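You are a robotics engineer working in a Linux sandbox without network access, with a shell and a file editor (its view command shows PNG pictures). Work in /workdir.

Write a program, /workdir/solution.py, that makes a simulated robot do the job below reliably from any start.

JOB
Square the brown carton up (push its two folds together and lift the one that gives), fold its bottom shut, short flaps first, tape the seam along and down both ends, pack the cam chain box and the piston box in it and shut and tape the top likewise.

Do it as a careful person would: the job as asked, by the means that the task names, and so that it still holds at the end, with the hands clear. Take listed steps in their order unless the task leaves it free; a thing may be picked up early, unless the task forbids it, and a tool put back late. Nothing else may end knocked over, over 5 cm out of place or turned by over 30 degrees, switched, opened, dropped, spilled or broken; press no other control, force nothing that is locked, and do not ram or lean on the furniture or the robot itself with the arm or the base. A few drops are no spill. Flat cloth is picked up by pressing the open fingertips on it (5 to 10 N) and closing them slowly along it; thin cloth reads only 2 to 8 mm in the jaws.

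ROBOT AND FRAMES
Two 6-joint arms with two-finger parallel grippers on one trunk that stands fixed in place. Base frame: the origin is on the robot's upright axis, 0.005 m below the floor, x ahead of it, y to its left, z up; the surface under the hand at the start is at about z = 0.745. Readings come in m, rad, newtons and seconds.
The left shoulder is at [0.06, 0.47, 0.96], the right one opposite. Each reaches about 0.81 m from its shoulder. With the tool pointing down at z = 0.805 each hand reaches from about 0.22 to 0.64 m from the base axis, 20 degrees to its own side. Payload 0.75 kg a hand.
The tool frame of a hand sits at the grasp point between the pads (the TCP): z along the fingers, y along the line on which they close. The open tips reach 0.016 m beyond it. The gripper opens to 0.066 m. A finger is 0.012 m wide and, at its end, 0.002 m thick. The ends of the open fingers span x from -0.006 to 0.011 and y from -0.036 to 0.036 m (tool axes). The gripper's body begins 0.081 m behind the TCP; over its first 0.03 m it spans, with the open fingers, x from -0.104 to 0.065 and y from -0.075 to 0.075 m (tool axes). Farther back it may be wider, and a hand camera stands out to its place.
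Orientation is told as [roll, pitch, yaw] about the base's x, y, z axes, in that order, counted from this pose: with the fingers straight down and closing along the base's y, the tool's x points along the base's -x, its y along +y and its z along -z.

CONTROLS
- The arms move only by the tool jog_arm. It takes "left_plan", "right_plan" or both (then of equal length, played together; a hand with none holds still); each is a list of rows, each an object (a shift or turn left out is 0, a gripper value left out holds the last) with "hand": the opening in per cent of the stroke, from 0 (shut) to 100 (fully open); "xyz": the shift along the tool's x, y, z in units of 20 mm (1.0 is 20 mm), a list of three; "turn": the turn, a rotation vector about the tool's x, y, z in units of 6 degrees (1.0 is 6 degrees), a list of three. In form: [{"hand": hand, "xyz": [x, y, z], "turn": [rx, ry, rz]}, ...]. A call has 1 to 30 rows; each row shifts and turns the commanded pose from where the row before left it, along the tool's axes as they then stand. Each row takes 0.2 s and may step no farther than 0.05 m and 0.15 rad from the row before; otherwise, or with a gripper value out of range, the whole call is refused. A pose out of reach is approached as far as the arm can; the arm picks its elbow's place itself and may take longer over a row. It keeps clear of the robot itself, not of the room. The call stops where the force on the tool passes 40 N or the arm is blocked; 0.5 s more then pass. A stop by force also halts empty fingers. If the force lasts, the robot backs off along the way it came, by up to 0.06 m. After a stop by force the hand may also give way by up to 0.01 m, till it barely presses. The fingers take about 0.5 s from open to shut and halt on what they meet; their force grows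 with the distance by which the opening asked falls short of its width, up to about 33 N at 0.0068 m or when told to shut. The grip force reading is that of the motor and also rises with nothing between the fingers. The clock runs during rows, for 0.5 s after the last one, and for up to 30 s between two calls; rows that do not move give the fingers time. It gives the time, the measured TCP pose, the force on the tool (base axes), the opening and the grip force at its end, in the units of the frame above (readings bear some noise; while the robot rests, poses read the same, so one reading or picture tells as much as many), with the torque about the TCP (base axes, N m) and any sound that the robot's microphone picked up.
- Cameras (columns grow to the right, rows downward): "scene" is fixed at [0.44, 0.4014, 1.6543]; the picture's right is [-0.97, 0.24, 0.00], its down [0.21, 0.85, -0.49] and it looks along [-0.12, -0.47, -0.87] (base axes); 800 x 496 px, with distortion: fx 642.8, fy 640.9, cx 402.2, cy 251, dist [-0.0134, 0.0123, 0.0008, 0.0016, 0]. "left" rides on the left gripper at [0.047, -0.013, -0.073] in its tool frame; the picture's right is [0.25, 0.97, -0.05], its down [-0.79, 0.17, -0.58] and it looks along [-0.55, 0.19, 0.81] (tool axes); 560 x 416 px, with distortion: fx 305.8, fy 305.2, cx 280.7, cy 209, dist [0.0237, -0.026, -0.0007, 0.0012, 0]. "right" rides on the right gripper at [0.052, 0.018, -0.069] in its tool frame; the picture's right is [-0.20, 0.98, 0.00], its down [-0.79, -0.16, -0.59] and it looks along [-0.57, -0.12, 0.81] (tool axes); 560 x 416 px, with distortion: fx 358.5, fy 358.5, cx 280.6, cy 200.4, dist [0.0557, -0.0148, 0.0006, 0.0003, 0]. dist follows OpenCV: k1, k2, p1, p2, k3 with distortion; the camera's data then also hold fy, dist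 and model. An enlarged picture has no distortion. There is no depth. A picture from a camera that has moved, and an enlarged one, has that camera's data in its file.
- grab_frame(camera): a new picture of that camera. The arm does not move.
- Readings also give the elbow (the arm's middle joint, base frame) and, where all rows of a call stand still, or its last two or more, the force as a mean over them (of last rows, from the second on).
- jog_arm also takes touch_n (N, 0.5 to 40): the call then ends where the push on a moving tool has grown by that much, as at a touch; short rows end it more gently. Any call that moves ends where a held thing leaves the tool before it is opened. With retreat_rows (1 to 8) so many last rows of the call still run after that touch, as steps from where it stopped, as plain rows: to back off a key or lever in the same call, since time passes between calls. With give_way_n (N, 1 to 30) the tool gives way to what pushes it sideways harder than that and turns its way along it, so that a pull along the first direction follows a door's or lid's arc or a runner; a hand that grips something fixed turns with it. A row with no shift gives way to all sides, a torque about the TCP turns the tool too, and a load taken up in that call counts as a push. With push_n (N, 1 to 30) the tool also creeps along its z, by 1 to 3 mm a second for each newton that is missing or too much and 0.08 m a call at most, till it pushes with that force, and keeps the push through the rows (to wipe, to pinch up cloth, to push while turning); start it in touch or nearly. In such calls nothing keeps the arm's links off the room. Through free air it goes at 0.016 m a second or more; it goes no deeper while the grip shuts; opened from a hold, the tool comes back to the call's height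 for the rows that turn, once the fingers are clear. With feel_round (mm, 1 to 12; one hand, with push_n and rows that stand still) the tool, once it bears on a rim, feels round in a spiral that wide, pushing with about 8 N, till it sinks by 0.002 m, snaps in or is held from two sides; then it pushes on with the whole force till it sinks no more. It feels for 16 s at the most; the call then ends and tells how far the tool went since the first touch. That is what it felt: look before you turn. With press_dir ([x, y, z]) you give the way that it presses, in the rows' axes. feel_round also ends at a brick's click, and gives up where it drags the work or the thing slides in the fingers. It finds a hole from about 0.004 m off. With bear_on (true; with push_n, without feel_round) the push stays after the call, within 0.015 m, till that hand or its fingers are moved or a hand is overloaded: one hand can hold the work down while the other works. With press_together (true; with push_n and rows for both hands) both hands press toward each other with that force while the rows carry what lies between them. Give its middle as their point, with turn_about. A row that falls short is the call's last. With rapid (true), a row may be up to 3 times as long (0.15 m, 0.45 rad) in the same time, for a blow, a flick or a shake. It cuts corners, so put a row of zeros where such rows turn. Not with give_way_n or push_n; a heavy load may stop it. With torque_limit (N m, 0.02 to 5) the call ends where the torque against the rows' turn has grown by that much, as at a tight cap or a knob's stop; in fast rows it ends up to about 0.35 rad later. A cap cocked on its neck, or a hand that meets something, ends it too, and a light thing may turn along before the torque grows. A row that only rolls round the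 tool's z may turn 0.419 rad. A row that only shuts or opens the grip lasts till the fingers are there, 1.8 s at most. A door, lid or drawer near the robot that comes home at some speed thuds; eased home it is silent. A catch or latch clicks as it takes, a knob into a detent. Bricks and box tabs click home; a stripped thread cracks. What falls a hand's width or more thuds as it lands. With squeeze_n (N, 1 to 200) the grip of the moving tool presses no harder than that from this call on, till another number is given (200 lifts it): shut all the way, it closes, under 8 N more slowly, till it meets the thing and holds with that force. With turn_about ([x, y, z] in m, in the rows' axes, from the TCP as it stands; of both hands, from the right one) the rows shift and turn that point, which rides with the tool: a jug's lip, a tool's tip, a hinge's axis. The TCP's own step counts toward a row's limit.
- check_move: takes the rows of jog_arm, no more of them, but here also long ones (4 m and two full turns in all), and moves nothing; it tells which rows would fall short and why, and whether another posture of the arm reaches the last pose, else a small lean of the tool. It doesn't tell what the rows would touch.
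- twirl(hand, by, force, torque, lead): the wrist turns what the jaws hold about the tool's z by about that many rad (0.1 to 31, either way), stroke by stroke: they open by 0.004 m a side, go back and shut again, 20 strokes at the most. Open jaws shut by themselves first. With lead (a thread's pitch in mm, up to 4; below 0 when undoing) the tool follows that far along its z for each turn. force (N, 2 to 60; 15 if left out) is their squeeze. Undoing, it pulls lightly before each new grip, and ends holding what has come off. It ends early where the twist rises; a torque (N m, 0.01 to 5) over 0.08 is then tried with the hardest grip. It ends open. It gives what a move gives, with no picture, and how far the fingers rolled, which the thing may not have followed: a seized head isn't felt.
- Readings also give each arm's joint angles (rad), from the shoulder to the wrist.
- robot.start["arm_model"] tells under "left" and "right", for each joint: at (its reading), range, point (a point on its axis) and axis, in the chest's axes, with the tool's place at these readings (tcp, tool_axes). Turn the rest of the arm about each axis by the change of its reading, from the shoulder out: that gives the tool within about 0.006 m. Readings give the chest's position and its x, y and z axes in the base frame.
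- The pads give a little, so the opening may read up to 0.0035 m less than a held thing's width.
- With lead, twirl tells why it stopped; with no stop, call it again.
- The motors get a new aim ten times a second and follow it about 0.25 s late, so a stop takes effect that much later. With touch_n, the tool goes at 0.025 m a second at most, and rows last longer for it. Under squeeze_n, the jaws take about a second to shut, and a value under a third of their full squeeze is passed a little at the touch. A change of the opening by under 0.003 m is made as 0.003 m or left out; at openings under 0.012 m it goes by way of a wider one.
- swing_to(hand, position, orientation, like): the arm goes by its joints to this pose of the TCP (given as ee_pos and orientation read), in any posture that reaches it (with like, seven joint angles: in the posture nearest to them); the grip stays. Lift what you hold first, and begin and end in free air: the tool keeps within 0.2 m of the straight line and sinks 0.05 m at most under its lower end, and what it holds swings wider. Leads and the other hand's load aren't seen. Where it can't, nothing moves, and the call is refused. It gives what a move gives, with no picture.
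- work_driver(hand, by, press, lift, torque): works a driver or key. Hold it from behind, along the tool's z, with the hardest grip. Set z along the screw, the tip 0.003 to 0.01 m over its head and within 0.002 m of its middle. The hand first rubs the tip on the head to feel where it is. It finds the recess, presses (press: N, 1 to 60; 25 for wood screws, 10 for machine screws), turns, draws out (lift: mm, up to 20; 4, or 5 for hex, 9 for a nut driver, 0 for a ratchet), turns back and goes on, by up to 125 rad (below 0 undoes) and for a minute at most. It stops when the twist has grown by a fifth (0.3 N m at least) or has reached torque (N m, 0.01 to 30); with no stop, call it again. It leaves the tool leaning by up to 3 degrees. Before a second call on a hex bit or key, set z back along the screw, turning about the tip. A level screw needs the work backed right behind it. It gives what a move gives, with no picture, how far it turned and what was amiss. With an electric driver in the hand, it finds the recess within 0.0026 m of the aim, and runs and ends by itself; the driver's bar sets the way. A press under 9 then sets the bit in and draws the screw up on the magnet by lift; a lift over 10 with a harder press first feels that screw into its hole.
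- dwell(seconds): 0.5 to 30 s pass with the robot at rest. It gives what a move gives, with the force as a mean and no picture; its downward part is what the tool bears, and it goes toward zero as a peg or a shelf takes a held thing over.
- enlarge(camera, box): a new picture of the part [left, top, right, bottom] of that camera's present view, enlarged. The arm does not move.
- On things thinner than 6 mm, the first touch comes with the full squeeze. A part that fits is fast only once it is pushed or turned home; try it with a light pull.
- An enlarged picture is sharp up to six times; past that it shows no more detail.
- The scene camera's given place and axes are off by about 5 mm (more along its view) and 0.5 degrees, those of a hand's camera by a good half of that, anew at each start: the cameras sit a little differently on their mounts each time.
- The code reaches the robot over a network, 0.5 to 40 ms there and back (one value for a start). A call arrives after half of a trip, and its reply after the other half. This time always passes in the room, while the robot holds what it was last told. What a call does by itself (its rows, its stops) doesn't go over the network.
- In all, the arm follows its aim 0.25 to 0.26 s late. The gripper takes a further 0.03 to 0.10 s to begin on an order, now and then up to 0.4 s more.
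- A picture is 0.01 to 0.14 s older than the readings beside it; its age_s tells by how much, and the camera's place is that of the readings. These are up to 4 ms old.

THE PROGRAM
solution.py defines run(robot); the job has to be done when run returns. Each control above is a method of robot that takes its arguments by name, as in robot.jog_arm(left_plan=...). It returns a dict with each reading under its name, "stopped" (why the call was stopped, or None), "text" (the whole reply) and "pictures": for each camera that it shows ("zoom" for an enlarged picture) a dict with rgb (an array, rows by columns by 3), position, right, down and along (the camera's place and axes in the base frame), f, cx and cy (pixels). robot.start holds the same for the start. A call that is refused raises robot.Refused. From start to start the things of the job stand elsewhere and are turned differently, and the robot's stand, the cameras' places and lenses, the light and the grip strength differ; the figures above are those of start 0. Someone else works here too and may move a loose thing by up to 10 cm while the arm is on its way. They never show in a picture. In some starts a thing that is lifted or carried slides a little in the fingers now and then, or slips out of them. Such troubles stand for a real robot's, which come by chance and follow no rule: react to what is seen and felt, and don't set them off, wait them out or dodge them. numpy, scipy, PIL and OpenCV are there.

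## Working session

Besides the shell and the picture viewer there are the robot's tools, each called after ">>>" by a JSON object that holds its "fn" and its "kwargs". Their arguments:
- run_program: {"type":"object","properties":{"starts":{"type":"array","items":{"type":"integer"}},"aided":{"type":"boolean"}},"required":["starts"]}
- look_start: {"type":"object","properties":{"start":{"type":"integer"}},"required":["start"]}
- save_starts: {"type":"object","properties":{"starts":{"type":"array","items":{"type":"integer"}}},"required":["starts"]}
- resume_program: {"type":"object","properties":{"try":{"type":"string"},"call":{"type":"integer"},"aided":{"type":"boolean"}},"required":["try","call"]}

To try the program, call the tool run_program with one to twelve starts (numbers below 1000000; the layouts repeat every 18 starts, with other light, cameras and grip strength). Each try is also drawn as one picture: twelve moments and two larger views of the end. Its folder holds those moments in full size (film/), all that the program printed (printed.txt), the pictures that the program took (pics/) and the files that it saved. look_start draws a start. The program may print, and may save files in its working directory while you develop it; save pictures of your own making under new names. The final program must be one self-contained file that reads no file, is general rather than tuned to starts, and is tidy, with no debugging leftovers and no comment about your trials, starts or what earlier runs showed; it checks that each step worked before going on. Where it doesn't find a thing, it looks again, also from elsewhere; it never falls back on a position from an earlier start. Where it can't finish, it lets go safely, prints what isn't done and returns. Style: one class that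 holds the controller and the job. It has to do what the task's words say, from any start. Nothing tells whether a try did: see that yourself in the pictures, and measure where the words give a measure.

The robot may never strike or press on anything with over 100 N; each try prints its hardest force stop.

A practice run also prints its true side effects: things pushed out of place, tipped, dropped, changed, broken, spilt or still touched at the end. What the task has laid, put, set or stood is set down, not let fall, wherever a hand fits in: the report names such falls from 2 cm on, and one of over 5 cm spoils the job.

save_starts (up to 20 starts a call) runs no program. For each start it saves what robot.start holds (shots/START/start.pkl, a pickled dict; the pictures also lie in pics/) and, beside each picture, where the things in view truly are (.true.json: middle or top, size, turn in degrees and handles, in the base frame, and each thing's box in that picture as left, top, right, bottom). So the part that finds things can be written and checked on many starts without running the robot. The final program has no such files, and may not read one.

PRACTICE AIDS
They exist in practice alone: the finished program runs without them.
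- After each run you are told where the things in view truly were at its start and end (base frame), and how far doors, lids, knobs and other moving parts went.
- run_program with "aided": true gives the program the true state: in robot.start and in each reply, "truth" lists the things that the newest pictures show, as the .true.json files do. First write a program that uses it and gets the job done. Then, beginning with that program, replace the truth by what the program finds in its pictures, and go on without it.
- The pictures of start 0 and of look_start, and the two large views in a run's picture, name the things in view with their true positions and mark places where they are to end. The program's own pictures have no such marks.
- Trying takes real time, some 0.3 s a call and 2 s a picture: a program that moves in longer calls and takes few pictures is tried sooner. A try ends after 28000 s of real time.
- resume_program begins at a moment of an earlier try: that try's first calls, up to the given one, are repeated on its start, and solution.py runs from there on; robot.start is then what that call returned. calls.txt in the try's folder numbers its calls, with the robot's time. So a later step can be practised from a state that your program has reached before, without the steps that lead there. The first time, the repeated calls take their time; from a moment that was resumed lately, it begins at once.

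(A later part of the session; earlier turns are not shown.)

```bash
cd /workdir && cat parts/10_motion.py parts/15_cameras.py
```

```text
class CartonPacker:
    """The controller of both arms, their cameras, and the job."""

    def __init__(self, robot):
        self.robot = robot
        self.reply = robot.start
        self.sounds = ""
        self.offset = {hand: np.zeros(6) for hand in HANDS}  # true joint angles less their readings
        self.base = dict(DRAWN_BASE)  # the true poses of the shoulders
        self.goal = {hand: self.joints(hand) for hand in HANDS}  # where the joints are meant to be
        self.trend = {hand: np.zeros(6) for hand in HANDS}  # which way each joint last went
        self.command = {hand: self.read_pose(hand) for hand in HANDS}
        self.load = {hand: (0, np.zeros(3)) for hand in HANDS}  # mass held and its place in the tool's axes
        self.held = {hand: np.zeros((0, 4)) for hand in HANDS}  # balls that cover what is held
        self.carried = {}  # for a hand that holds a thing: its name, where it was and the way that it was taken
        self.blocks = {"deck": DECK}  # what the arms keep clear of
        self.random = np.random.default_rng(0)
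        self.table = self.taken = None  # its height, and points on it where nothing can be set down
        self.packed, self.taped = set(), set()
        self.bench_x = None  # how far ahead of the robot the carton is worked on
        self.middle = self.u = self.v = self.posture = None  # the carton
        self.corner = 2  # the angle between its walls, in degrees
        self.folds = np.zeros((2, 4))  # how far its flaps are folded: first the end that faces up or the robot
        self.gun_home = self.gun_in_hand = None
        self.mount = {}  # each camera's pose on what carries it
        for camera, picture in robot.start["pictures"].items():
            position, rotation = self.read_pose(camera) if camera in HANDS else ORIGIN
            self.mount[camera] = (picture["position"] - position) @ rotation, rotation.T @ frame(vec(*picture["along"]), picture["right"])

    # ------------------------------------------------------------------------------ readings
    def take_reply(self, reply):
        self.reply = reply
        self.sounds += " ".join(line for line in reply["text"].splitlines() if "heard" in line)

    def read_pose(self, hand):
        rotation = Rotation.from_euler("xyz", self.reply[hand + "_orientation"]).as_matrix() @ TOOL_DOWN
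        return np.array(self.reply[hand + "_ee_pos"]), rotation

    def joints(self, hand):
        """The true joint angles; their rounded readings are refined by the finer reading of the pose."""
        q = np.delete(self.reply[hand + "_joint angles"], 2) * JOINT_SIGN[hand]
        read, model, slope = self.read_pose(hand), forward(DRAWN_BASE[hand], q), jacobian(DRAWN_BASE[hand], q)
        error = np.r_[read[0] - model[0], rotvec(read[1] @ model[1].T)]
        return q + np.linalg.solve(slope.T @ slope + 1e-3 * np.eye(6), slope.T @ error) + self.offset[hand]

    def pose(self, hand):
        return forward(self.base[hand], self.joints(hand))

    def aim(self, hand):
        return forward(self.base[hand], self.goal[hand])

    def tip(self, hand):
        position, rotation = self.pose(hand)
        return position + rotation @ FINGERTIP

    def lag(self, hand):
        """How far the hand is held off its aim."""
        return self.pose(hand)[0] - self.aim(hand)[0]

    def force(self, hand):
        return norm(self.reply[hand + "_wrist_force"])

    def opening(self, hand):
        return self.reply[hand + "_opening"]

    # ------------------------------------------------------------------------------ motion
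    def order(self, hand, q):
        """The joint angles to ask for so that the arm comes to rest at q in spite of friction and weight."""
        self.trend[hand] = np.clip(self.trend[hand] + (q - self.goal[hand]) / 0.001, -1, 1)
        self.goal[hand] = q
        mass, place = self.load[hand]
        weight = -9.81 * mass * Z
        own = weight_torque(self.base[hand], q)
        carried = jacobian(self.base[hand], q).T @ np.r_[weight, np.cross(forward(self.base[hand], q)[1] @ place, weight)]
        friction = JOINT_FRICTION + LOAD_FRICTION * abs(own + carried) / JOINT_STIFFNESS
        return q - self.offset[hand] + friction * self.trend[hand] - JOINT_SAG * own - carried / JOINT_STIFFNESS

    def swing(self, hand, q):
        """Goes to q by the joints. This also fixes the commanded pose that later rows count from."""
        before = self.goal[hand]
        asked = self.order(hand, q)
        position, rotation = forward(DRAWN_BASE[hand], asked)
        try:
            reply = self.robot.swing_to(
                hand=hand, position=position.tolist(), like=np.insert(asked * JOINT_SIGN[hand], 2, 0).tolist(),
                orientation=Rotation.from_matrix(rotation @ TOOL_DOWN).as_euler("xyz").tolist())
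        except self.robot.Refused:
            self.goal[hand] = before
            return False
        self.command[hand] = position, rotation
        self.take_reply(reply)
        return not reply["stopped"]

    def anchor(self, hands=HANDS):
        """Makes the place where the hands are their aim."""
        for hand in hands:
            self.goal[hand], self.trend[hand] = self.joints(hand), np.zeros(6)
            self.command[hand] = self.read_pose(hand)
            self.swing(hand, self.goal[hand])

    def play(self, paths, grip=None):
        """Runs the hands together along equally long lists of joint angles."""
        rows = {hand: [] for hand in paths}
        for stage in zip(*paths.values()):
            targets = {hand: forward(DRAWN_BASE[hand], self.order(hand, q)) for hand, q in zip(paths, stage)}
            count = max(steps_between(self.command[hand], targets[hand], 0.048, 0.145) for hand in paths)
            for hand in paths:
                for position, rotation in between(self.command[hand], targets[hand], count):
                    last, axes = self.command[hand]
                    rows[hand].append({"xyz": (axes.T @ (position - last) / 0.02).tolist(),
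                                       "turn": (rotvec(axes.T @ rotation) / (6 * DEG)).tolist()})
                    self.command[hand] = position, rotation
        if grip is not None:
            for plan in rows.values():
                plan[0]["hand"] = grip
        for first in range(0, max(map(len, rows.values())), 30):
            self.take_reply(self.robot.jog_arm(**{hand + "_plan": rows[hand][first:first + 30] for hand in paths}))
            reason = self.reply["stopped"]
            if reason:
                self.anchor()
                raise RuntimeError(f"a move was stopped ({reason})")

    def postures(self, hand, pose):
        """The sets of joint angles within the joints' ranges that give this pose."""
        low, high = JOINT_LOW + self.offset[hand] + 0.02, JOINT_HIGH + self.offset[hand] - 0.02
        return [q for q in inverse(self.base[hand], pose) if (q > low).all() and (q < high).all()]

    def follow(self, hand, q, poses):
        """The joint angles that lead from q through closely spaced poses, or None if there are none."""
        path = []
        for pose in poses:
            near = [option for option in self.postures(hand, pose) if abs(option - q).max() < 0.8]
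            if not near:
                return None
            q = near[0]
            path.append(q)
        return path

    def entries(self, hand, way):
        """The postures at the first of these poses from which the hand can go on through all of them."""
        poses = [pose for a, b in zip(way, way[1:]) for pose in between(a, b, steps_between(a, b, 0.02, 0.1))]
        return [q for q in self.postures(hand, way[0]) if self.follow(hand, q, poses) is not None]

    def move(self, ways, step=0.02, turn=0.1, grip=None):
        """Moves one hand or both along straight lines through equally long lists of poses."""
        poses = {hand: [self.aim(hand)] for hand in ways}
        for stage in zip(*ways.values()):
            count = max(steps_between(poses[hand][-1], pose, step, turn) for hand, pose in zip(ways, stage))
            for hand, pose in zip(ways, stage):
                poses[hand] += between(poses[hand][-1], pose, count)
        paths = {hand: self.follow(hand, self.goal[hand], poses[hand][1:]) for hand in ways}
        if any(path is None for path in paths.values()):
            raise RuntimeError("a move leads out of reach")
        self.play(paths, grip)

    def move_to(self, hand, *poses, **how):
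        self.move({hand: poses}, **how)

    def move_by(self, hand, shift, **how):
        self.move_to(hand, shifted(self.aim(hand), shift), **how)

    def press_down(self, hands, lag, most=0.025):
        """Lowers the hands till each is held so far above its aim by what it rests on."""
        for _ in range(int(most / 0.002)):
            free = [hand for hand in hands if self.lag(hand)[2] < lag]
            if not free:
                return
            self.move({hand: [shifted(self.aim(hand), -0.002 * Z)] for hand in free})
        raise RuntimeError("there is nothing under the fingers")

    def ease_down(self, hand, pose):
        """Lowers the open hand round a thing bit by bit, and stops if a finger lands on it."""
        for step in between(self.aim(hand), pose, steps_between(self.aim(hand), pose, 0.012, 0.1)):
            self.move_to(hand, step)
            if self.lag(hand)[2] > 0.008:
                raise RuntimeError("a finger has landed on something")

    def grip(self, hand, percent, squeeze=200):
        self.take_reply(self.robot.jog_arm(**{hand + "_plan": [{"hand": percent}] + [{}] * 5}, squeeze_n=squeeze))

    def dwell(self, seconds):
        self.take_reply(self.robot.dwell(seconds=seconds))

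    # ------------------------------------------------------------------------------ paths through free air
    def arm_balls(self, hand, q):
        """Balls that cover what is held, the gripper and, in the last seven, the forearm."""
        (position, rotation), points, _ = chain(self.base[hand], q)
        tool = np.vstack([self.held[hand], gripper_balls(self.opening(hand))])
        forearm = points[2] + np.outer(np.linspace(0, 0.85, 7), points[3] - points[2])
        return np.vstack([np.c_[position + tool[:, :3] @ rotation.T, tool[:, 3]], np.c_[forearm, np.full(7, 0.04)]])

    def clearances(self, hand, q, other_arm):
        """The arm's distance from each block, from the other arm and from its own column and forearm."""
        balls = self.arm_balls(hand, q)
        tool = balls[:-7]
        gaps = [block_distance(balls, block).min() for block in self.blocks.values()]
        for mine, theirs in ((balls, other_arm), (tool[:-2], balls[-7:-1])):
            gaps.append((norm(mine[:, None, :3] - theirs[:, :3]) - mine[:, None, 3] - theirs[:, 3]).min())
        gaps.append((norm(level(tool[:, :3] - SHOULDER[hand])) - tool[:, 3]).min() - 0.07)
        return np.array(gaps)

    def plan(self, hand, end, margin=0.025):
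        """Joint angles between which straight moves lead to the end without touching anything, or None."""
        start, other_arm = self.goal[hand], self.arm_balls(OTHER[hand], self.goal[OTHER[hand]])
        ends = [(q, self.clearances(hand, q, other_arm)) for q in (start, end)]

        def free(q):  # near an end that is itself close to something, less than the margin will do
            needed = np.min([gaps - 0.004 + 0.03 * abs(q - near).max() for near, gaps in ends], axis=0)
            return (self.clearances(hand, q, other_arm) >= np.minimum(needed, margin)).all()

        def linked(a, b):
            shares = self.random.permutation(np.linspace(0, 1, int(abs(b - a).max() / 0.05) + 2))
            return all(free(a + (b - a) * share) for share in shares)

        def raised(q, spread):
            q = q - vec(0, 0.3, 0.1, 0, 0, 0) * self.random.uniform(0, 2) + self.random.normal(0, spread, 6)
            return np.clip(q, JOINT_LOW + vec(0.2, 0.2, 0.5, 0.2, 0.2, 0.2), JOINT_HIGH - 0.2)

        if linked(start, end):
            return [end]
        for spread in np.linspace(0.05, 0.8, 400):
            a, b = raised(start, spread), raised(end, spread)
            if free(a) and free(b) and linked(start, a) and linked(b, end) and linked(a, b):
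                return [a, end] if linked(a, end) else [b, end] if linked(start, b) else [a, b, end]
        return None

    def travel(self, hand, way, grip=None, wrist=0):
        """Goes through free air to the first pose of a way; wrist, if given, is the sign of the wrist's bend."""
        options = [q for q in self.entries(hand, way) if q[4] * wrist >= 0]
        options.sort(key=lambda q: abs(q - self.goal[hand]).sum() + 0.3 * abs(q[3:]).sum())
        corners = next(filter(None, (self.plan(hand, q) for q in options)), None)
        if corners is None:
            raise RuntimeError(f"the {hand} hand has no way to {way[0][0].round(2)}")
        path = [self.goal[hand]]
        for corner in corners:
            for q in np.linspace(path[-1], corner, int(abs(corner - path[-1]).max()) + 2)[1:]:
                if q[4] * path[-1][4] < 0 or min(abs(q[4]), abs(path[-1][4])) < 0.2:  # rows can't cross a straight wrist
                    self.play({hand: path[1:]})
                    self.swing(hand, q)
                    path = [self.goal[hand]]
                change = abs(q - path[-1])
                path += list(np.linspace(path[-1], q, int(np.ceil(max(change[:3].sum() / 0.09, change[3:].sum() / 0.13))) + 1)[1:])
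        self.play({hand: path[1:]})
        if abs(self.joints(hand) - self.goal[hand]).max() > 0.04 and not self.swing(hand, self.goal[hand]):
            self.anchor([hand])
            raise RuntimeError(f"the {hand} hand did not get where it should")
        if grip is not None:
            self.grip(hand, grip)

    # ------------------------------------------------------------------------------ cameras
    def snap(self, camera):
        return self.view_from(camera, self.robot.grab_frame(camera=camera)["pictures"][camera])

    def close_up(self, point, radius):
        """The scene camera's enlarged view of what lies within this radius of a point."""
        whole = self.view_from("scene", self.robot.start["pictures"]["scene"])
        pixel, depth = project(whole, point)
        size = vec(*whole.clear.shape[::-1])
        half = np.minimum(radius * whole.focal / depth, size / 2)
        box = np.clip(pixel, half, size - half) + np.outer((-1, 1), half)
        return self.view_from("scene", self.robot.enlarge(camera="scene", box=box.astype(int).ravel().tolist())["pictures"]["zoom"])

    def view_from(self, camera, picture):
        """The picture freed of distortion, with the joints' readings at this moment."""
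        lens = np.array([[picture["f"], 0, picture["cx"]], [0, picture.get("fy", picture["f"]), picture["cy"]], [0, 0, 1]])
        view = SimpleNamespace(camera=camera, focal=lens.diagonal()[:2], centre=lens[:2, 2], edges=None, near=0.33,
                               readings={hand: self.joints(hand) - self.offset[hand] for hand in HANDS})
        view.rgb, view.filled = (cv2.undistort(layer, lens, vec(*picture.get("dist", np.zeros(5))))
                                 for layer in (picture["rgb"], np.full(picture["rgb"].shape[:2], 255, np.uint8)))
        self.locate(view)
        self.mask_arms(view)
        return view

    def locate(self, view, play=0):
        """Works out where the view's camera truly was."""
        camera = view.camera
        carrier = forward(self.base[camera], view.readings[camera] + self.offset[camera] + play) if camera in HANDS else ORIGIN
        view.eye, view.axes = composed(carrier, self.mount[camera])

    def mask_arms(self, view):
        """Marks the pixels that no part of the arms hides."""
        view.clear = view.filled // 255
        for hand in HANDS:
            q = view.readings[hand] + self.offset[hand]
            (position, rotation), (_, shoulder, elbow, *_), _ = chain(self.base[hand], q)
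            balls = np.vstack([self.arm_balls(hand, q)[-7 if hand == view.camera else len(self.held[hand]):],
                               np.c_[np.linspace(shoulder - 0.08 * Z, elbow, 8), np.full(8, 0.045)]])
            for pixel, depth, radius in zip(*project(view, balls[:, :3]), balls[:, 3] + 0.008):
                if depth > radius + 0.03:
                    cv2.circle(view.clear, pixel.astype(int).tolist(), int(view.focal[0] * radius / depth), 0, -1)
            for side in (-1, 1):
                pixels, depth = project(view, position + (FINGER_CORNERS + self.opening(hand) / 2 * Y) * vec(1, side, 1) @ rotation.T)
                if depth.min() > 0:
                    cv2.fillConvexPoly(view.clear, cv2.convexHull(pixels.astype("i4")), 0)
        view.clear = cv2.erode(view.clear, np.ones((7, 7)), borderValue=0)

    def look(self, hand, eye, target, rolls=range(0, 360, 30), wrist=0):
        """Takes the hand's camera to a place and faces the target. Gives a list of that view, empty if there is no way."""
        along, (place, axes) = unit(target - eye), self.mount[hand]
        other_arm, options = self.arm_balls(OTHER[hand], self.goal[OTHER[hand]]), []
        for roll in rolls:
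            rotation = frame(along, np.cross(along, Z)) @ rot(Z * roll * DEG) @ rot(-X * 5 * DEG) @ axes.T  # above the fingers
            options += [q for q in self.postures(hand, (eye - rotation @ place, rotation))
                        if q[4] * wrist >= 0 and abs(q[4]) > 0.25 and q[2] > 0.75 and self.clearances(hand, q, other_arm).min() > 0.02]
        if not options:
            return []
        easiest = min(options, key=lambda q: abs(q - self.goal[hand]).sum())
        self.travel(hand, [forward(self.base[hand], easiest)], wrist=easiest[4])
        if hand in self.carried or self.opening(hand) > 0.06:
            self.dwell(0.5)
        else:
            self.grip(hand, 100)
        return [self.snap(hand)]

    def overview(self, hand):
        """Views from above of the hand's half of the table."""
        stations = {"left": ((0.48, 0.42), (0.22, 0.2), (0, -0.1)), "right": ((-0.55, -0.55), (-0.3, -0.2))}[hand]
        return [view for y, target in stations for view in self.look(hand, vec(0.32, y, 1.2), vec(0.42, target, 0.75))]

    def rest(self, hand):
        """Takes the hand up and out to its own side."""
        self.travel(hand, [(vec(0.3, 0.6 * SIDE[hand], 1.1), frame(toward(-Z, X, 20), -X))], wrist=1)

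    def calibrate(self, views):
        """Finds the joints' offsets and the cameras' mounts with which all views agree on where things are.

        This is a bundle adjustment. Gives the points that it used.
        """
        points, sightings = match_features(views)
        if len(points) < 60:
            raise RuntimeError("the cameras see too little to calibrate the arms")
        seen_in, point = sightings[:, :2].T.astype(int)
        flat = np.array([(pixel - views[i].centre) / views[i].focal for i, pixel in zip(seen_in, sightings[:, 2:])])
        spreads = {camera: np.repeat(spread, 3) for camera, spread in MOUNT_SPREAD.items()} | dict.fromkeys(range(len(views)), PLAY_SPREAD)
        for hand in HANDS:
            spreads[hand, "offset"], spreads[hand, "base"] = OFFSET_SPREAD, BASE_SPREAD
        slot, prior = {key: k for k, key in enumerate(spreads)}, np.concatenate(list(spreads.values())) ** -2.0
        change, offset, base, mount = np.zeros((len(slot), 6)), self.offset, self.base, self.mount
        for tolerance in np.maximum(0.05 * 0.75 ** np.arange(24), 0.002):
            effect = np.zeros((len(views), 6, len(slot), 6))  # of the unknowns on the place and turn of each view
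            for i, view in enumerate(views):
                self.locate(view, change[slot[i]])
                effect[i, :, slot[view.camera]] = np.kron(np.eye(2), view.axes)
                if view.camera in HANDS:
                    _, pivots, axes = chain(self.base[view.camera], view.readings[view.camera] + self.offset[view.camera])
                    effect[i, :, slot[i]] = effect[i, :, slot[view.camera, "offset"]] = np.c_[np.cross(axes, view.eye - pivots), axes].T
                    effect[i, :, slot[view.camera, "base"]] = np.eye(6) + np.kron([[0, 1], [0, 0]], skew(pivots[0] - view.eye))
            axes = np.array([view.axes for view in views])[seen_in]
            sight = points[point] - np.array([view.eye for view in views])[seen_in]
            local = np.einsum("nji,nj->ni", axes, sight)
            depth = np.maximum(local[:, 2:], 0.05)
            error = local[:, :2] / depth - flat
            weight = (tolerance ** 2 + (error ** 2).sum(1, keepdims=True)) ** -0.5
            by_point = (axes[:, :, :2] - axes[:, :, 2:] * (local[:, :2] / depth)[:, None]).swapaxes(1, 2) * (weight / depth)[:, None]
            by_rest = np.concatenate([-by_point, by_point @ skew(sight)], 2) @ effect.reshape(len(views), 6, -1)[seen_in]
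            rest = np.concatenate([by_rest, (error * weight)[..., None]], 2)
            sums = np.zeros((len(points), 3, 3 + rest.shape[2]))
            np.add.at(sums, point, by_point.swapaxes(1, 2) @ np.concatenate([by_point, rest], 2))
            follows = np.linalg.solve(sums[..., :3] + 10 * np.eye(3), sums[..., 3:])  # the points are eliminated first
            rest = (rest - by_point @ follows[point]).reshape(-1, rest.shape[2])
            normal = rest.T @ rest
            step = -np.linalg.solve(normal[:-1, :-1] + np.diag(prior), normal[:-1, -1] + prior * change.ravel())
            points, change = points - follows @ np.r_[step, 1], change + step.reshape(-1, 6)
            self.offset = {hand: offset[hand] + change[slot[hand, "offset"]] for hand in HANDS}
            self.base = {hand: nudged(base[hand], change[slot[hand, "base"]]) for hand in HANDS}
            self.mount = {camera: nudged(mount[camera], change[slot[camera]]) for camera in mount}
        if np.median(norm(error)) > 0.003:
            raise RuntimeError("the cameras' views do not agree")
        return points[np.bincount(point, norm(error) < 0.003) >= 3]
```

```bash
cd /workdir && cat dev.py vw.py last.py ed.py t_survey.py dry.py
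```

```text
"""Dev subclass: truth, logs, resume."""
import sys,os,glob,pickle,traceback,copy,time,re
from final import *
import final
np.set_printoptions(precision=4,suppress=True,linewidth=200)
A=vec; D=DEG
fm=lambda v,n=0:'('+' '.join(f'{x:.{n}f}' for x in v).replace('-0 ','0 ')+')'
def loadall(f):
    f=open(f,'rb'); o=[]
    while True:
        try: o.append(pickle.load(f))
        except EOFError: return o
def true_carton(TT):
    L,Rr=TT['brown carton left wall'],TT['brown carton right wall']; l,r=A(*L['centre']),A(*Rr['centre'])
    return (l+r)/2,unit(r-l),-unit(A(*L['axis'])),min(L['time'],Rr['time'])
def tblock(t): return A(*t['centre']),rot(Z*t['yaw']*D),A(*t['size'])/2
def stack(): return [f.name for f in traceback.extract_stack()]
LOCAL=('robot','reply','DRY','n','stop','verbose','giveup','fails','skip')
class Spy:
    def __init__(s,robot,c): s._r,s._c=robot,c; s.start,s.Refused=robot.start,robot.Refused
    def __getattr__(s,n):
        def f(**k): r=getattr(s._r,n)(**k); s._c.jot(r); return r
        return f
class Stop(Exception): pass
class Dev(CartonPacker):
    stage=0; sub=(); skip=(); gauge=np.zeros(3); prev={}; inmove=False; snd=''; verbose=(); stop=None; giveup=3; fails=0; line=''
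    def __init__(s,robot,**opt):
        sys.stdout=open('log.txt','w',buffering=1); s.DRY='dry' in os.getcwd(); s.start=int(os.getcwd().split('start')[-1]); s.TT={}; s.n=0; s.low={}
        if s.DRY: robot.c=s
        if robot.start['time_s']==0: s.pics0=robot.start['pictures']; super().__init__(Spy(robot,s)); s.jot(robot.start)
        elif s.DRY: super().__init__(robot); s.__dict__.update(robot.state); s.skip=s.sub
        else:
            for d in sorted(glob.glob(f'/workdir/runs/*start{s.start}/marks.pkl'))[::-1]:
                m=[t for t in loadall(d) if abs(robot.start['time_s']-t['reply']['time_s'])<3 and max(abs(A(*robot.start[h+'_ee_pos'])-t['reply'][h+'_ee_pos']).max() for h in HANDS)<.006]
                if m: break
            else: raise KeyError('no state')
            sp=Spy(robot,s); sp.start=dict(robot.start,pictures=pickle.load(open(d.replace('marks','start'),'rb'))); super().__init__(sp); s.__dict__.update(m[-1]); s.skip=s.sub; print('from',d.split('/')[-2])
        s.__dict__.pop('pics0',0); pickle.dump(s.robot.start['pictures'],open('start.pkl','wb')); s.__dict__.update(opt)
    def jot(s,r):
        for t in r.get('truth',[]): s.TT[t['name']]=dict(t,time=r.get('time_s',s.reply['time_s']))
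    def take_reply(s,r):
        super().take_reply(r); s.snd+=''.join(l for l in r['text'].splitlines() if 'heard' in l)
        if s.DRY: s.sounds+='rip snap'
    def T(s,name): return next((t for n,t in s.TT.items() if n.endswith(name)),None)
    def dump(s): return dict({k:copy.deepcopy(v) for k,v in s.__dict__.items() if k not in LOCAL},reply={a:b for a,b in s.reply.items() if a not in('pictures','truth')})
    def heard(s): o=s.snd.replace('heard:','').replace(' ','').replace('rip','r').replace(',',''); s.snd=''; return o
    def mark(s,tag):
        s.dwell(.5); low=' '.join(f'{k}:{v*1e3:.0f}' for k,v in s.low.items() if v<.006); s.low={}
        pickle.dump(s.dump(),open('marks.pkl','ab'))
        print('MARK',tag,f"@{s.reply['time_s']}@",s.change(),s.line,s.heard(),low and 'LOW '+low); s.line=''
        if tag==s.stop: raise Stop
    def state(s):
        if s.DRY or 'brown carton right wall' not in s.TT or 'brown carton left wall' not in s.TT: return ''
        g=lambda n:(lambda t:f"{t['now']:.0f}" if t else '-')(s.TT.get('brown carton '+n))
        return f"w{g('left wall')} "+' '.join(k[0]+'['+' '.join(g(f'{n} {k} flap') for n in ('left','right','front','back'))+']' for k in ('bottom','top'))
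    def change(s):
        a=re.findall(r'w\S+|.\[.*?\]',s.state().replace('-0 ','0 ').replace('-0]','0]')); o=[x for x in a if x not in getattr(s,'was',[])]; s.was=a; return ' '.join(o)
    def show(s,tag='',hands=HANDS):
        if not s.DRY: print(' ',tag,' '.join(h[0]+fm(s.lag(h)@np.c_[s.u,s.v,Z]*1e3)+f'{s.force(h):.0f}N' for h in hands),s.change(),s.heard())
    def play(s,paths,grip=None):
        for st in zip(*paths.values()) if s.DRY else ():
            q=dict(s.goal,**dict(zip(paths,st)))
            for h in paths:
                dq=q[h]-s.prev.get(h,q[h]); s.prev[h]=q[h]; (tcp,R),pts,ax=chain(s.base[h],q[h]); G=weight_torque(s.base[h],q[h])+jacobian(s.base[h],q[h]).T@A(0,0,-9.81*s.load[h][0],0,0,0)
                tau=np.clip(dq/.001,-1,1)*(A(.4,1.3,1.25,.1,.3,.1)+.19*abs(G))*(1-.22*np.sign(dq*G)); k=f'{h[0]}.F'+'tm'[s.inmove]
                if dq[2]<0 or q[h][2]>1.3: s.low[k]=min(s.low.get(k,9),(40-norm(np.linalg.solve(np.hstack([np.cross(ax,pts[3]-pts),ax])[:3,:3],tau[:3])))/1e3)
                for k,g in zip([*s.blocks,'arm','fore','column'],s.clearances(h,q[h],s.arm_balls(OTHER[h],q[OTHER[h]]))):
                    if k not in ('carton','table'): k=h[0]+'.'+k.split()[0]; s.low[k]=min(s.low.get(k,9),g)
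        super().play(paths,grip)
    def move(s,ways,**kw):
        s.inmove=True
        try: super().move(ways,**kw)
        finally: s.inmove=False
        if set(s.verbose)&set(stack()):
            f=[f for f in traceback.extract_stack() if not f.name.startswith('move')][-1]; s.show(f'{f.lineno}'+(s.gun_state() if s.load['right'][0] and not s.DRY else ''),tuple(ways))
    def travel(s,h,way,**kw):
        if s.DRY and not s.entries(h,way):
            for p in way[::1+len(way)//8]: sys.stderr.write(f"{fm(p[0]*1e3)} {norm(p[0]-.2*p[1][:,2]-SHOULDER[h]):.3f} {' '.join(fm(q[3:]/D) for q in inverse(s.base[h],p))}\n")
        super().travel(h,way,**kw)
    def pic(s,v,name):
        if not s.DRY: cv2.imwrite(f'v{s.n:02d}_{name}.png',v.rgb[...,::-1]); s.n+=1
    def view_from(s,cam,picture):
        v=super().view_from(cam,picture)
        if not s.DRY and picture is not s.robot.start['pictures']['scene']:
            pickle.dump((dict(vars(v),**{k:cv2.imencode('.png',getattr(v,k),(16,1))[1] for k in ('rgb','filled','clear')}),s.dump(),stack()[-12:]),open('views.pkl','ab'))
        return v
    def true_pose(s,name):
        if name!='carton': t=s.T(name); return t and (A(*t['centre']),t['yaw']*D)
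        if 'brown carton right wall' in s.TT and 'brown carton left wall' in s.TT: m,u,_,_=true_carton(s.TT); return m,heading(u)
    def err(s,name):
        t=s.true_pose(name); m,a=(s.middle,heading(s.u)) if name=='carton' else (s.blocks[name][0],heading(s.blocks[name][1][:,0]))
        return fm([*(m-t[0]-s.gauge)*1e3,wrap(2*(a-t[1]))/2/D]) if t else ''
    def match(s,name,*a,**k):
        r=super().match(name,*a,**k); s.line+=f' {name[:3]}{r[1]*100:.0f}'; return r
    def note(s,name,*a,**k):
        ok=super().note(name,*a,**k)
        if ok: s.line+=s.err(name)+(fm([s.corner,*s.folds[0]]) if name=='carton' and s.corner>5 else '')
        return ok
    def take_stock(s,*a):
        t=time.process_time(); super().take_stock(*a); s.line+=f' x{s.bench_x*1e3:.0f} z{s.table*1e3:.0f} {time.process_time()-t:.0f}s'
        if s.true_pose('carton'): s.gauge=s.middle-s.true_pose('carton')[0]
    def note_grip(s,V):
        f=super().note_grip(V); H=s.gun_in_hand; s.line+=f' {f*100:.0f}'+s.gun_state()+s.heard()
        if s.T('gun'):
            T=s.true_grasp(); e=H[0]+H[1]@ROLLER-T[0]-T[1]@ROLLER
            if abs(e).max()>.007: s.line+='E'+fm(e*1e3)
        return f
    def tape_shows(s,V): r=super().tape_shows(V); s.line+=' tape'+fm(r*100); return r
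    def attempt(s,action,*a):
        def f():
            try: action(*a)
            except (RuntimeError,s.robot.Refused) as e:
                if 'withdraw' in stack() and 'reach' in str(e): raise
                if s.DRY: raise Exception(e) from e
                print('FAIL',[f'{f.name}:{f.lineno}' for f in traceback.extract_tb(e.__traceback__) if 'final' in f.filename and f.name[:4] not in('move','<lam')],s.line,end=' '); s.line=''; s.middle is None or s.show(); s.fails+=1
                s.pic(s.snap('scene'),'fail')
                if s.fails>=s.giveup: print(e); s.pic(s.snap('left'),'l'); s.pic(s.snap('right'),'r'); raise Stop
                raise
        return super().attempt(f)
    def stages(s):
        def wrapped(i,action,tag):
            def f(): s.stage=i; s.sub=s.skip; action(); s.sub=s.skip=(); s.mark(tag)
            return f
        return [[(w,d,wrapped(i,a,NAMES[i] if a==S[-1][2] else w.split()[0])) for w,d,a in S] for i,S in enumerate(super().stages())][s.stage:]
    def run(s):
        try: super().run(); s.mark('end')
        except Stop: pass
    def true_grasp(s):
        G=s.T('gun'); p,R=s.pose('right'); g=(A(*G['centre'])+s.gauge-p)@R; d=(A(*G['centre'])-G['handles'][0])@R; z=unit(np.cross(d,-Y)); x=rot(z*-np.arctan2(.0175,.094))@unit(d)
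        return g,np.column_stack([x,np.cross(z,x),z])
    def gun_state(s):
        G=s.T('gun')
        if not G: return ''
        p,R=s.pose('right'); c,Rg=composed((p,R),s.true_grasp()); m,u,t,_=true_carton(s.TT); u=unit(level(u)); r=c+Rg@ROLLER-m-s.gauge; dd=(A(*G['centre'])-G['handles'][0])@R
        d,w=np.arctan2(-dd[1],np.hypot(dd[0],dd[2]))/D-10.5,np.arctan2(dd[2],dd[0])/D
        return fm(A(r@u,r@np.cross(Z,u),r[2]-HALF_HEIGHT)*1e3)+(f'd{d:.0f}s{w:.0f}' if max(abs(d),abs(w))>5 else '')
NAMES='survey parkP parkC square up1 short1 tape1 side up2 packC packP short2 tape2'.split()
def substep(n):
    def f(s,*a):
        if n in s.skip: s.skip=tuple(x for x in s.skip if x!=n); return
        getattr(CartonPacker,n)(s,*a)
        if 'clear_hands' not in stack(): s.sub+=(n,); s.mark(n)
    setattr(Dev,n,f)
for n in ('open_folds','fold_long_flaps','take_gun','tape_seam','put_gun_back'): substep(n)
class Dry(Dev):
    """kinematics only"""
    def press_down(s,*a,**k): pass
    def find_grip(s): pass
    def confirm(s,*a): pass
    def note(s,*a,**k): return True
    def is_packed(s,n): s.views_of('carton'); s.flip=not getattr(s,'flip',0); return not s.flip
    def tape_shows(s,V): return np.ones(1)
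    def look(s,h,*a):
        r=super().look(h,*a)
        if not r: s.low['nolook.'+h[0]]=0
        return r
    def view_from(s,*a): return None
    def close_up(s,*a): return None
    def opening(s,h): return {'pick_box':.051,'take_gun':.022}.get(sys._getframe(1).f_code.co_name) or (h in s.carried and (.022 if h=='right' else .051)) or super().opening(h)
def start(robot,cls=Dev,**opt): return (Dry if 'dry' in os.getcwd() else cls)(robot,**opt)
"""recorded views: load(run) -> list of (view, state, stack); ctl(state) -> controller"""
import os; os.system('/workdir/build.sh')
from dev import *
from mont import mont
def load(run):
    o=[]
    for v,st,stack in loadall(glob.glob(f'/workdir/runs/{run}*/views.pkl')[0] if '_' not in run else f'/workdir/runs/{run}/views.pkl'):
        v=SimpleNamespace(**v)
        for k in ('rgb','filled','clear'): setattr(v,k,cv2.imdecode(getattr(v,k),-1))
        v.st,v.stack,v.edges,v.near=st,stack,None,.33; o.append(v)
    return o
def ctl(st,cls=CartonPacker):
    c=cls.__new__(cls); c.base=dict(DRAWN_BASE); c.__dict__.update(copy.deepcopy(st)); return c
def marks(run): return loadall(f'/workdir/runs/{run}/marks.pkl')
def TT(st,name): return next((t for n,t in st['TT'].items() if n.endswith(name)),None)
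def bgr(v,mask=True):
    im=v.rgb[...,::-1].copy()
    if mask: cv2.drawContours(im,cv2.findContours(v.clear,cv2.RETR_LIST,1)[0],-1,(255,0,255),1)
    return im
def dots(im,v,P,col=(0,255,0),k=1,o=0):
    for p in ((project(v,P)[0]-o+.5)*k-.5).round().astype(int):
        if 0<=p[0]<im.shape[1] and 0<=p[1]<im.shape[0]: im[p[1],p[0]]=col
    return im
def ortho(v,o,a,b,w,h,res):
    xs,ys=np.meshgrid(np.arange(-w,w,res),np.arange(-h,h,res)); px=project(v,o+xs[...,None]*a+ys[...,None]*b)[0].astype('f4')
    im=cv2.remap(v.rgb[...,::-1],px[...,0],px[...,1],cv2.INTER_CUBIC)
    for t in np.arange(-.3,.3,.01):
        n=round(t*100); L=10 if n%5==0 else 4
        cv2.line(im,(round((t+w)/res),0),(round((t+w)/res),L),(0,255,0)); cv2.line(im,(0,round((t+h)/res)),(L,round((t+h)/res)),(0,255,0))
        if n%5==0: cv2.putText(im,str(n),(round((t+w)/res),22),0,.35,(0,255,0)); cv2.putText(im,str(n),(12,round((t+h)/res)),0,.35,(0,255,0))
    return im
def surveyed(run):
    V=[v for v in load(run) if 'survey' in v.stack]; st=marks(run)[0]; c=ctl(st)
    for v in V: c.locate(v)
    return V,st,c
def draw(v,shape=None,edges=True):
    im=bgr(v,False)
    if edges: im[edge_distances(v).min(0)==0]=(255,255,0)
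    if shape is not None:
        sh,way,w,sl=sighted(v,shape); e=project(v,shape[0][sh,:2])[0]; near,cl=support(v,e[:,0],way,2.2*sl); e[:,0]=2*e[:,0]-e[:,1]
        for (a,b),n,c in zip(e,near,cl):
            if c: cv2.line(im,(a*16).astype(int),(b*16).astype(int),(0,255,0) if n>0 else (0,0,255),1,8,4)
    return im
def groups(run):
    """consecutive views taken in the same innermost job method"""
    G=[]
    for v in load(run):
        key=tuple(n for n in v.stack if n not in('f','view_from','snap','close_up','look','<listcomp>','attempt','run','<lambda>'))
        if G and G[-1][0]==key and G[-1][1][-1].camera!='scene': G[-1][1].append(v)
        else: G.append((key,[v]))
    return G
def crop(im,v,p,r):
    u,d=project(v,p); w=int(r*v.focal[0]/d); return cv2.getRectSubPix(im,(2*w,int(1.5*w)),tuple(map(float,u)))
def stock(run):
    """calibrated survey of a run: controller, above, aslant, points (cached)"""
    V=[v for v in load(run) if 'survey' in v.stack]; V=V[:[v.camera for v in V].index('scene')+1]; c=ctl(V[-1].st,Dev); c.DRY=False; c.line=''
    top=[v for v in V if 'overview' in v.stack or v.camera=='scene']; rest=[v for v in V if not any(v is t for t in top)]; f=f'/tmp/cal_{run}.pkl'
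    if not os.path.exists(f): P=c.calibrate(top+rest); pickle.dump((P,c.offset,c.base,c.mount,[(v.eye,v.axes) for v in V]),open(f,'wb'))
    P,c.offset,c.base,c.mount,E=pickle.load(open(f,'rb'))
    for v,e in zip(V,E): v.eye,v.axes=e
    return c,top,rest,P
"""last.py [run] [cols] [width]: logs of the last run(s), marks turned into call numbers, and a montage of the saved pictures"""
import sys,glob,re,os
from mont import mont
a=sys.argv[1:]; R=sorted(glob.glob('/workdir/runs/*'))
key=a.pop(0) if a and len(a[0])>=3 else os.path.basename(R[-1])[:3]
F=[]
for d in [r for r in R if os.path.basename(r)==key] or [r for r in R if os.path.basename(r).startswith(key)]:
    C=[(float(l.split()[1]),l.split()[0]) for l in open(d+'/calls.txt') if 'dwell' in l]
    print('==',os.path.basename(d))
    print(re.sub(r'@([\d.]+)@',lambda m:'#'+min(C,key=lambda c:abs(c[0]-float(m[1])))[1],open(d+'/log.txt').read()).replace('MARK ','').replace(' (the readings are from after the stop); the commanded pose is now the measured one','').replace('Trouble: ','  > ').replace("', '",' ').replace('-0.00','0').replace('0.00','0').replace('1.00','1'),end='')
    F+=sorted(glob.glob(d+'/v*.png'))
if F: mont('/workdir/view/a.png',int(a[0]) if a else 3,int(a[1]) if a[1:] else 500,F)
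"""from ed import rep: exact, unique replacement in parts/*.py or dev.py"""
import glob,re
def rep(a,b,files=None):
    F=[f for f in files or glob.glob('/workdir/parts/*.py')+['/workdir/dev.py'] if a in open(f).read()]
    assert len(F)==1 and open(F[0]).read().count(a)==1,(F,a[:60])
    s=open(F[0]).read(); open(F[0],'w').write(s.replace(a,b))
def redef(name,text):
    """replace the def of that name (function or method) in parts by text"""
    for f in glob.glob('/workdir/parts/*.py'):
        s=open(f).read(); m=re.search(r'^( *)def '+name+r'\(.*\n(?:\n*\1 .*\n)*',s,re.M)
        if m: open(f,'w').write(s[:m.start()]+(text.strip('\n')+'\n' if text else '')+s[m.end()+(0 if text else 1 if m[1] else 2):]); return
    raise KeyError(name)
"""t_survey.py RUN_startN.. : take_stock offline; saves the state for dry.py (/tmp/st_N.pkl) and draws the table map"""
from vw import *
ims=[]
for run in sys.argv[1:]:
    V=[v for v in load(run) if 'survey' in v.stack]; V=V[:[v.camera for v in V].index('scene')+1]; st=V[-1].st; c=ctl(st,Dev); c.DRY=False; c.line=''
    for k,x in dict(corner=2,folds=np.zeros((2,4)),carried={},packed=set(),taped=set(),posture=None).items(): setattr(c,k,x)
    c.blocks={"deck": DECK, "table": (vec(0.6, 0, 0.75), np.eye(3), vec(0.5, 1.2, 0.1)),"background": (vec(0.82, -0.2, 0.85), np.eye(3), vec(0.29, 0.45, 0.18))}
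    for v in V: c.mask_arms(v)
    top=[v for v in V if v.axes[2,2]<-.85 or v.camera=='scene']
    try: c.take_stock(top,[v for v in V if not any(v is t for t in top)])
    except RuntimeError as e: print(run,e,c.line); continue
    t=time.time(); P={n:c.parking(n) for n in BOXES if not c.is_aside(c.blocks[n])}
    print(run,c.line,fm(c.gauge*1e3),{n[0]:fm(b[0]*1e3) for n,b in P.items()},f'{time.time()-t:.0f}s')
    c.goal={h:c.joints(h) for h in HANDS}; c.stage=1; c.line=''; pickle.dump(c.dump(),open(f'/tmp/st_{c.start}.pkl','wb'))
    for v in top[:2]:
        S=[placed(gun_shape() if n=='gun' else box_shape(b[2]),b) for n,b in [*c.blocks.items(),*P.items()] if n in('gun','leaflet',*BOXES)]+[c.carton_model(c.carton_values())]
        im=draw(v,(np.vstack([s[0] for s in S]),sum((s[1] for s in S),[])),False); dots(im,v,c.taken,(255,0,255)); ims.append(im)
mont('view/a.png',4 if len(ims)>6 else 3,480,ims)
"""python3 dry.py RUN[:CALL] | stN ... : kinematic dry run of solution.py (reach, path and clearance only) from a mark (default: the first)."""
import sys,os,runpy,shutil
sys.path.insert(0,'/workdir'); os.system('/workdir/build.sh')
from dev import *
out=sys.stdout; PICS=pickle.load(open('/workdir/shots/0/start.pkl','rb'))['pictures']
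def dry(state,tag):
    st=state['reply']
    class Robot:
        Refused=ZeroDivisionError; start=dict(st,pictures=PICS); t=st['time_s']; op={h:st[h+'_opening'] for h in HANDS}
        def __getattr__(s,name):
            def f(**kw):
                r=dict(st); s.t+=1; r['time_s']=s.t; r['stopped']=None; r['text']=''; c=s.c; r['pictures']=dict(PICS,zoom=None)
                for h in HANDS:
                    q=c.goal[h]-c.offset[h]; p,R=forward(DRAWN_BASE[h],q); r[h+'_ee_pos']=p.tolist(); r[h+'_orientation']=Rotation.from_matrix(R@TOOL_DOWN).as_euler('xyz').tolist()
                    r[h+'_joint angles']=np.insert(q*JOINT_SIGN[h],2,0).tolist()
                    for row in kw.get(h+'_plan',[]): s.op[h]=row.get('hand',s.op[h]/.00066)*.00066
                    r[h+'_opening']=s.op[h]
                return r
            return f
    Robot.state=state; w=f'/tmp/dry_start{state["start"]}'; shutil.rmtree(w,ignore_errors=True); os.makedirs(w); os.chdir(w)
    try: runpy.run_path('/workdir/solution.py')['run'](Robot()); print(tag,'ok',';'.join(re.sub(r'@.*LOW','',l[5:]).strip() for l in open('log.txt') if 'LOW' in l),file=out)
    except Exception as e:
        e=e.__cause__ or e; print(tag,'FAILED',repr(e),[f'{f.name}:{f.lineno}' for f in traceback.extract_tb(e.__traceback__) if 'dev.py' not in f.filename],file=out)
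    out.flush()
for a in sys.argv[1:]:
    if a[:2]=='st': dry(pickle.load(open(f'/tmp/st_{a[2:]}.pkl','rb')),a); continue
    run,_,call=a.partition(':')
    for d in sorted(glob.glob(f'/workdir/runs/{run}'+'*'*('_' not in run))):
        if not os.path.exists(d+'/marks.pkl'): continue
        M=loadall(d+'/marks.pkl')
        if call: t=[float(l.split()[1]) for l in open(d+'/calls.txt') if l.split()[0]==call][0]; M=[x for x in M if abs(x['reply']['time_s']-t)<.06]
        dry(M[0],d.split('/')[-1])
```

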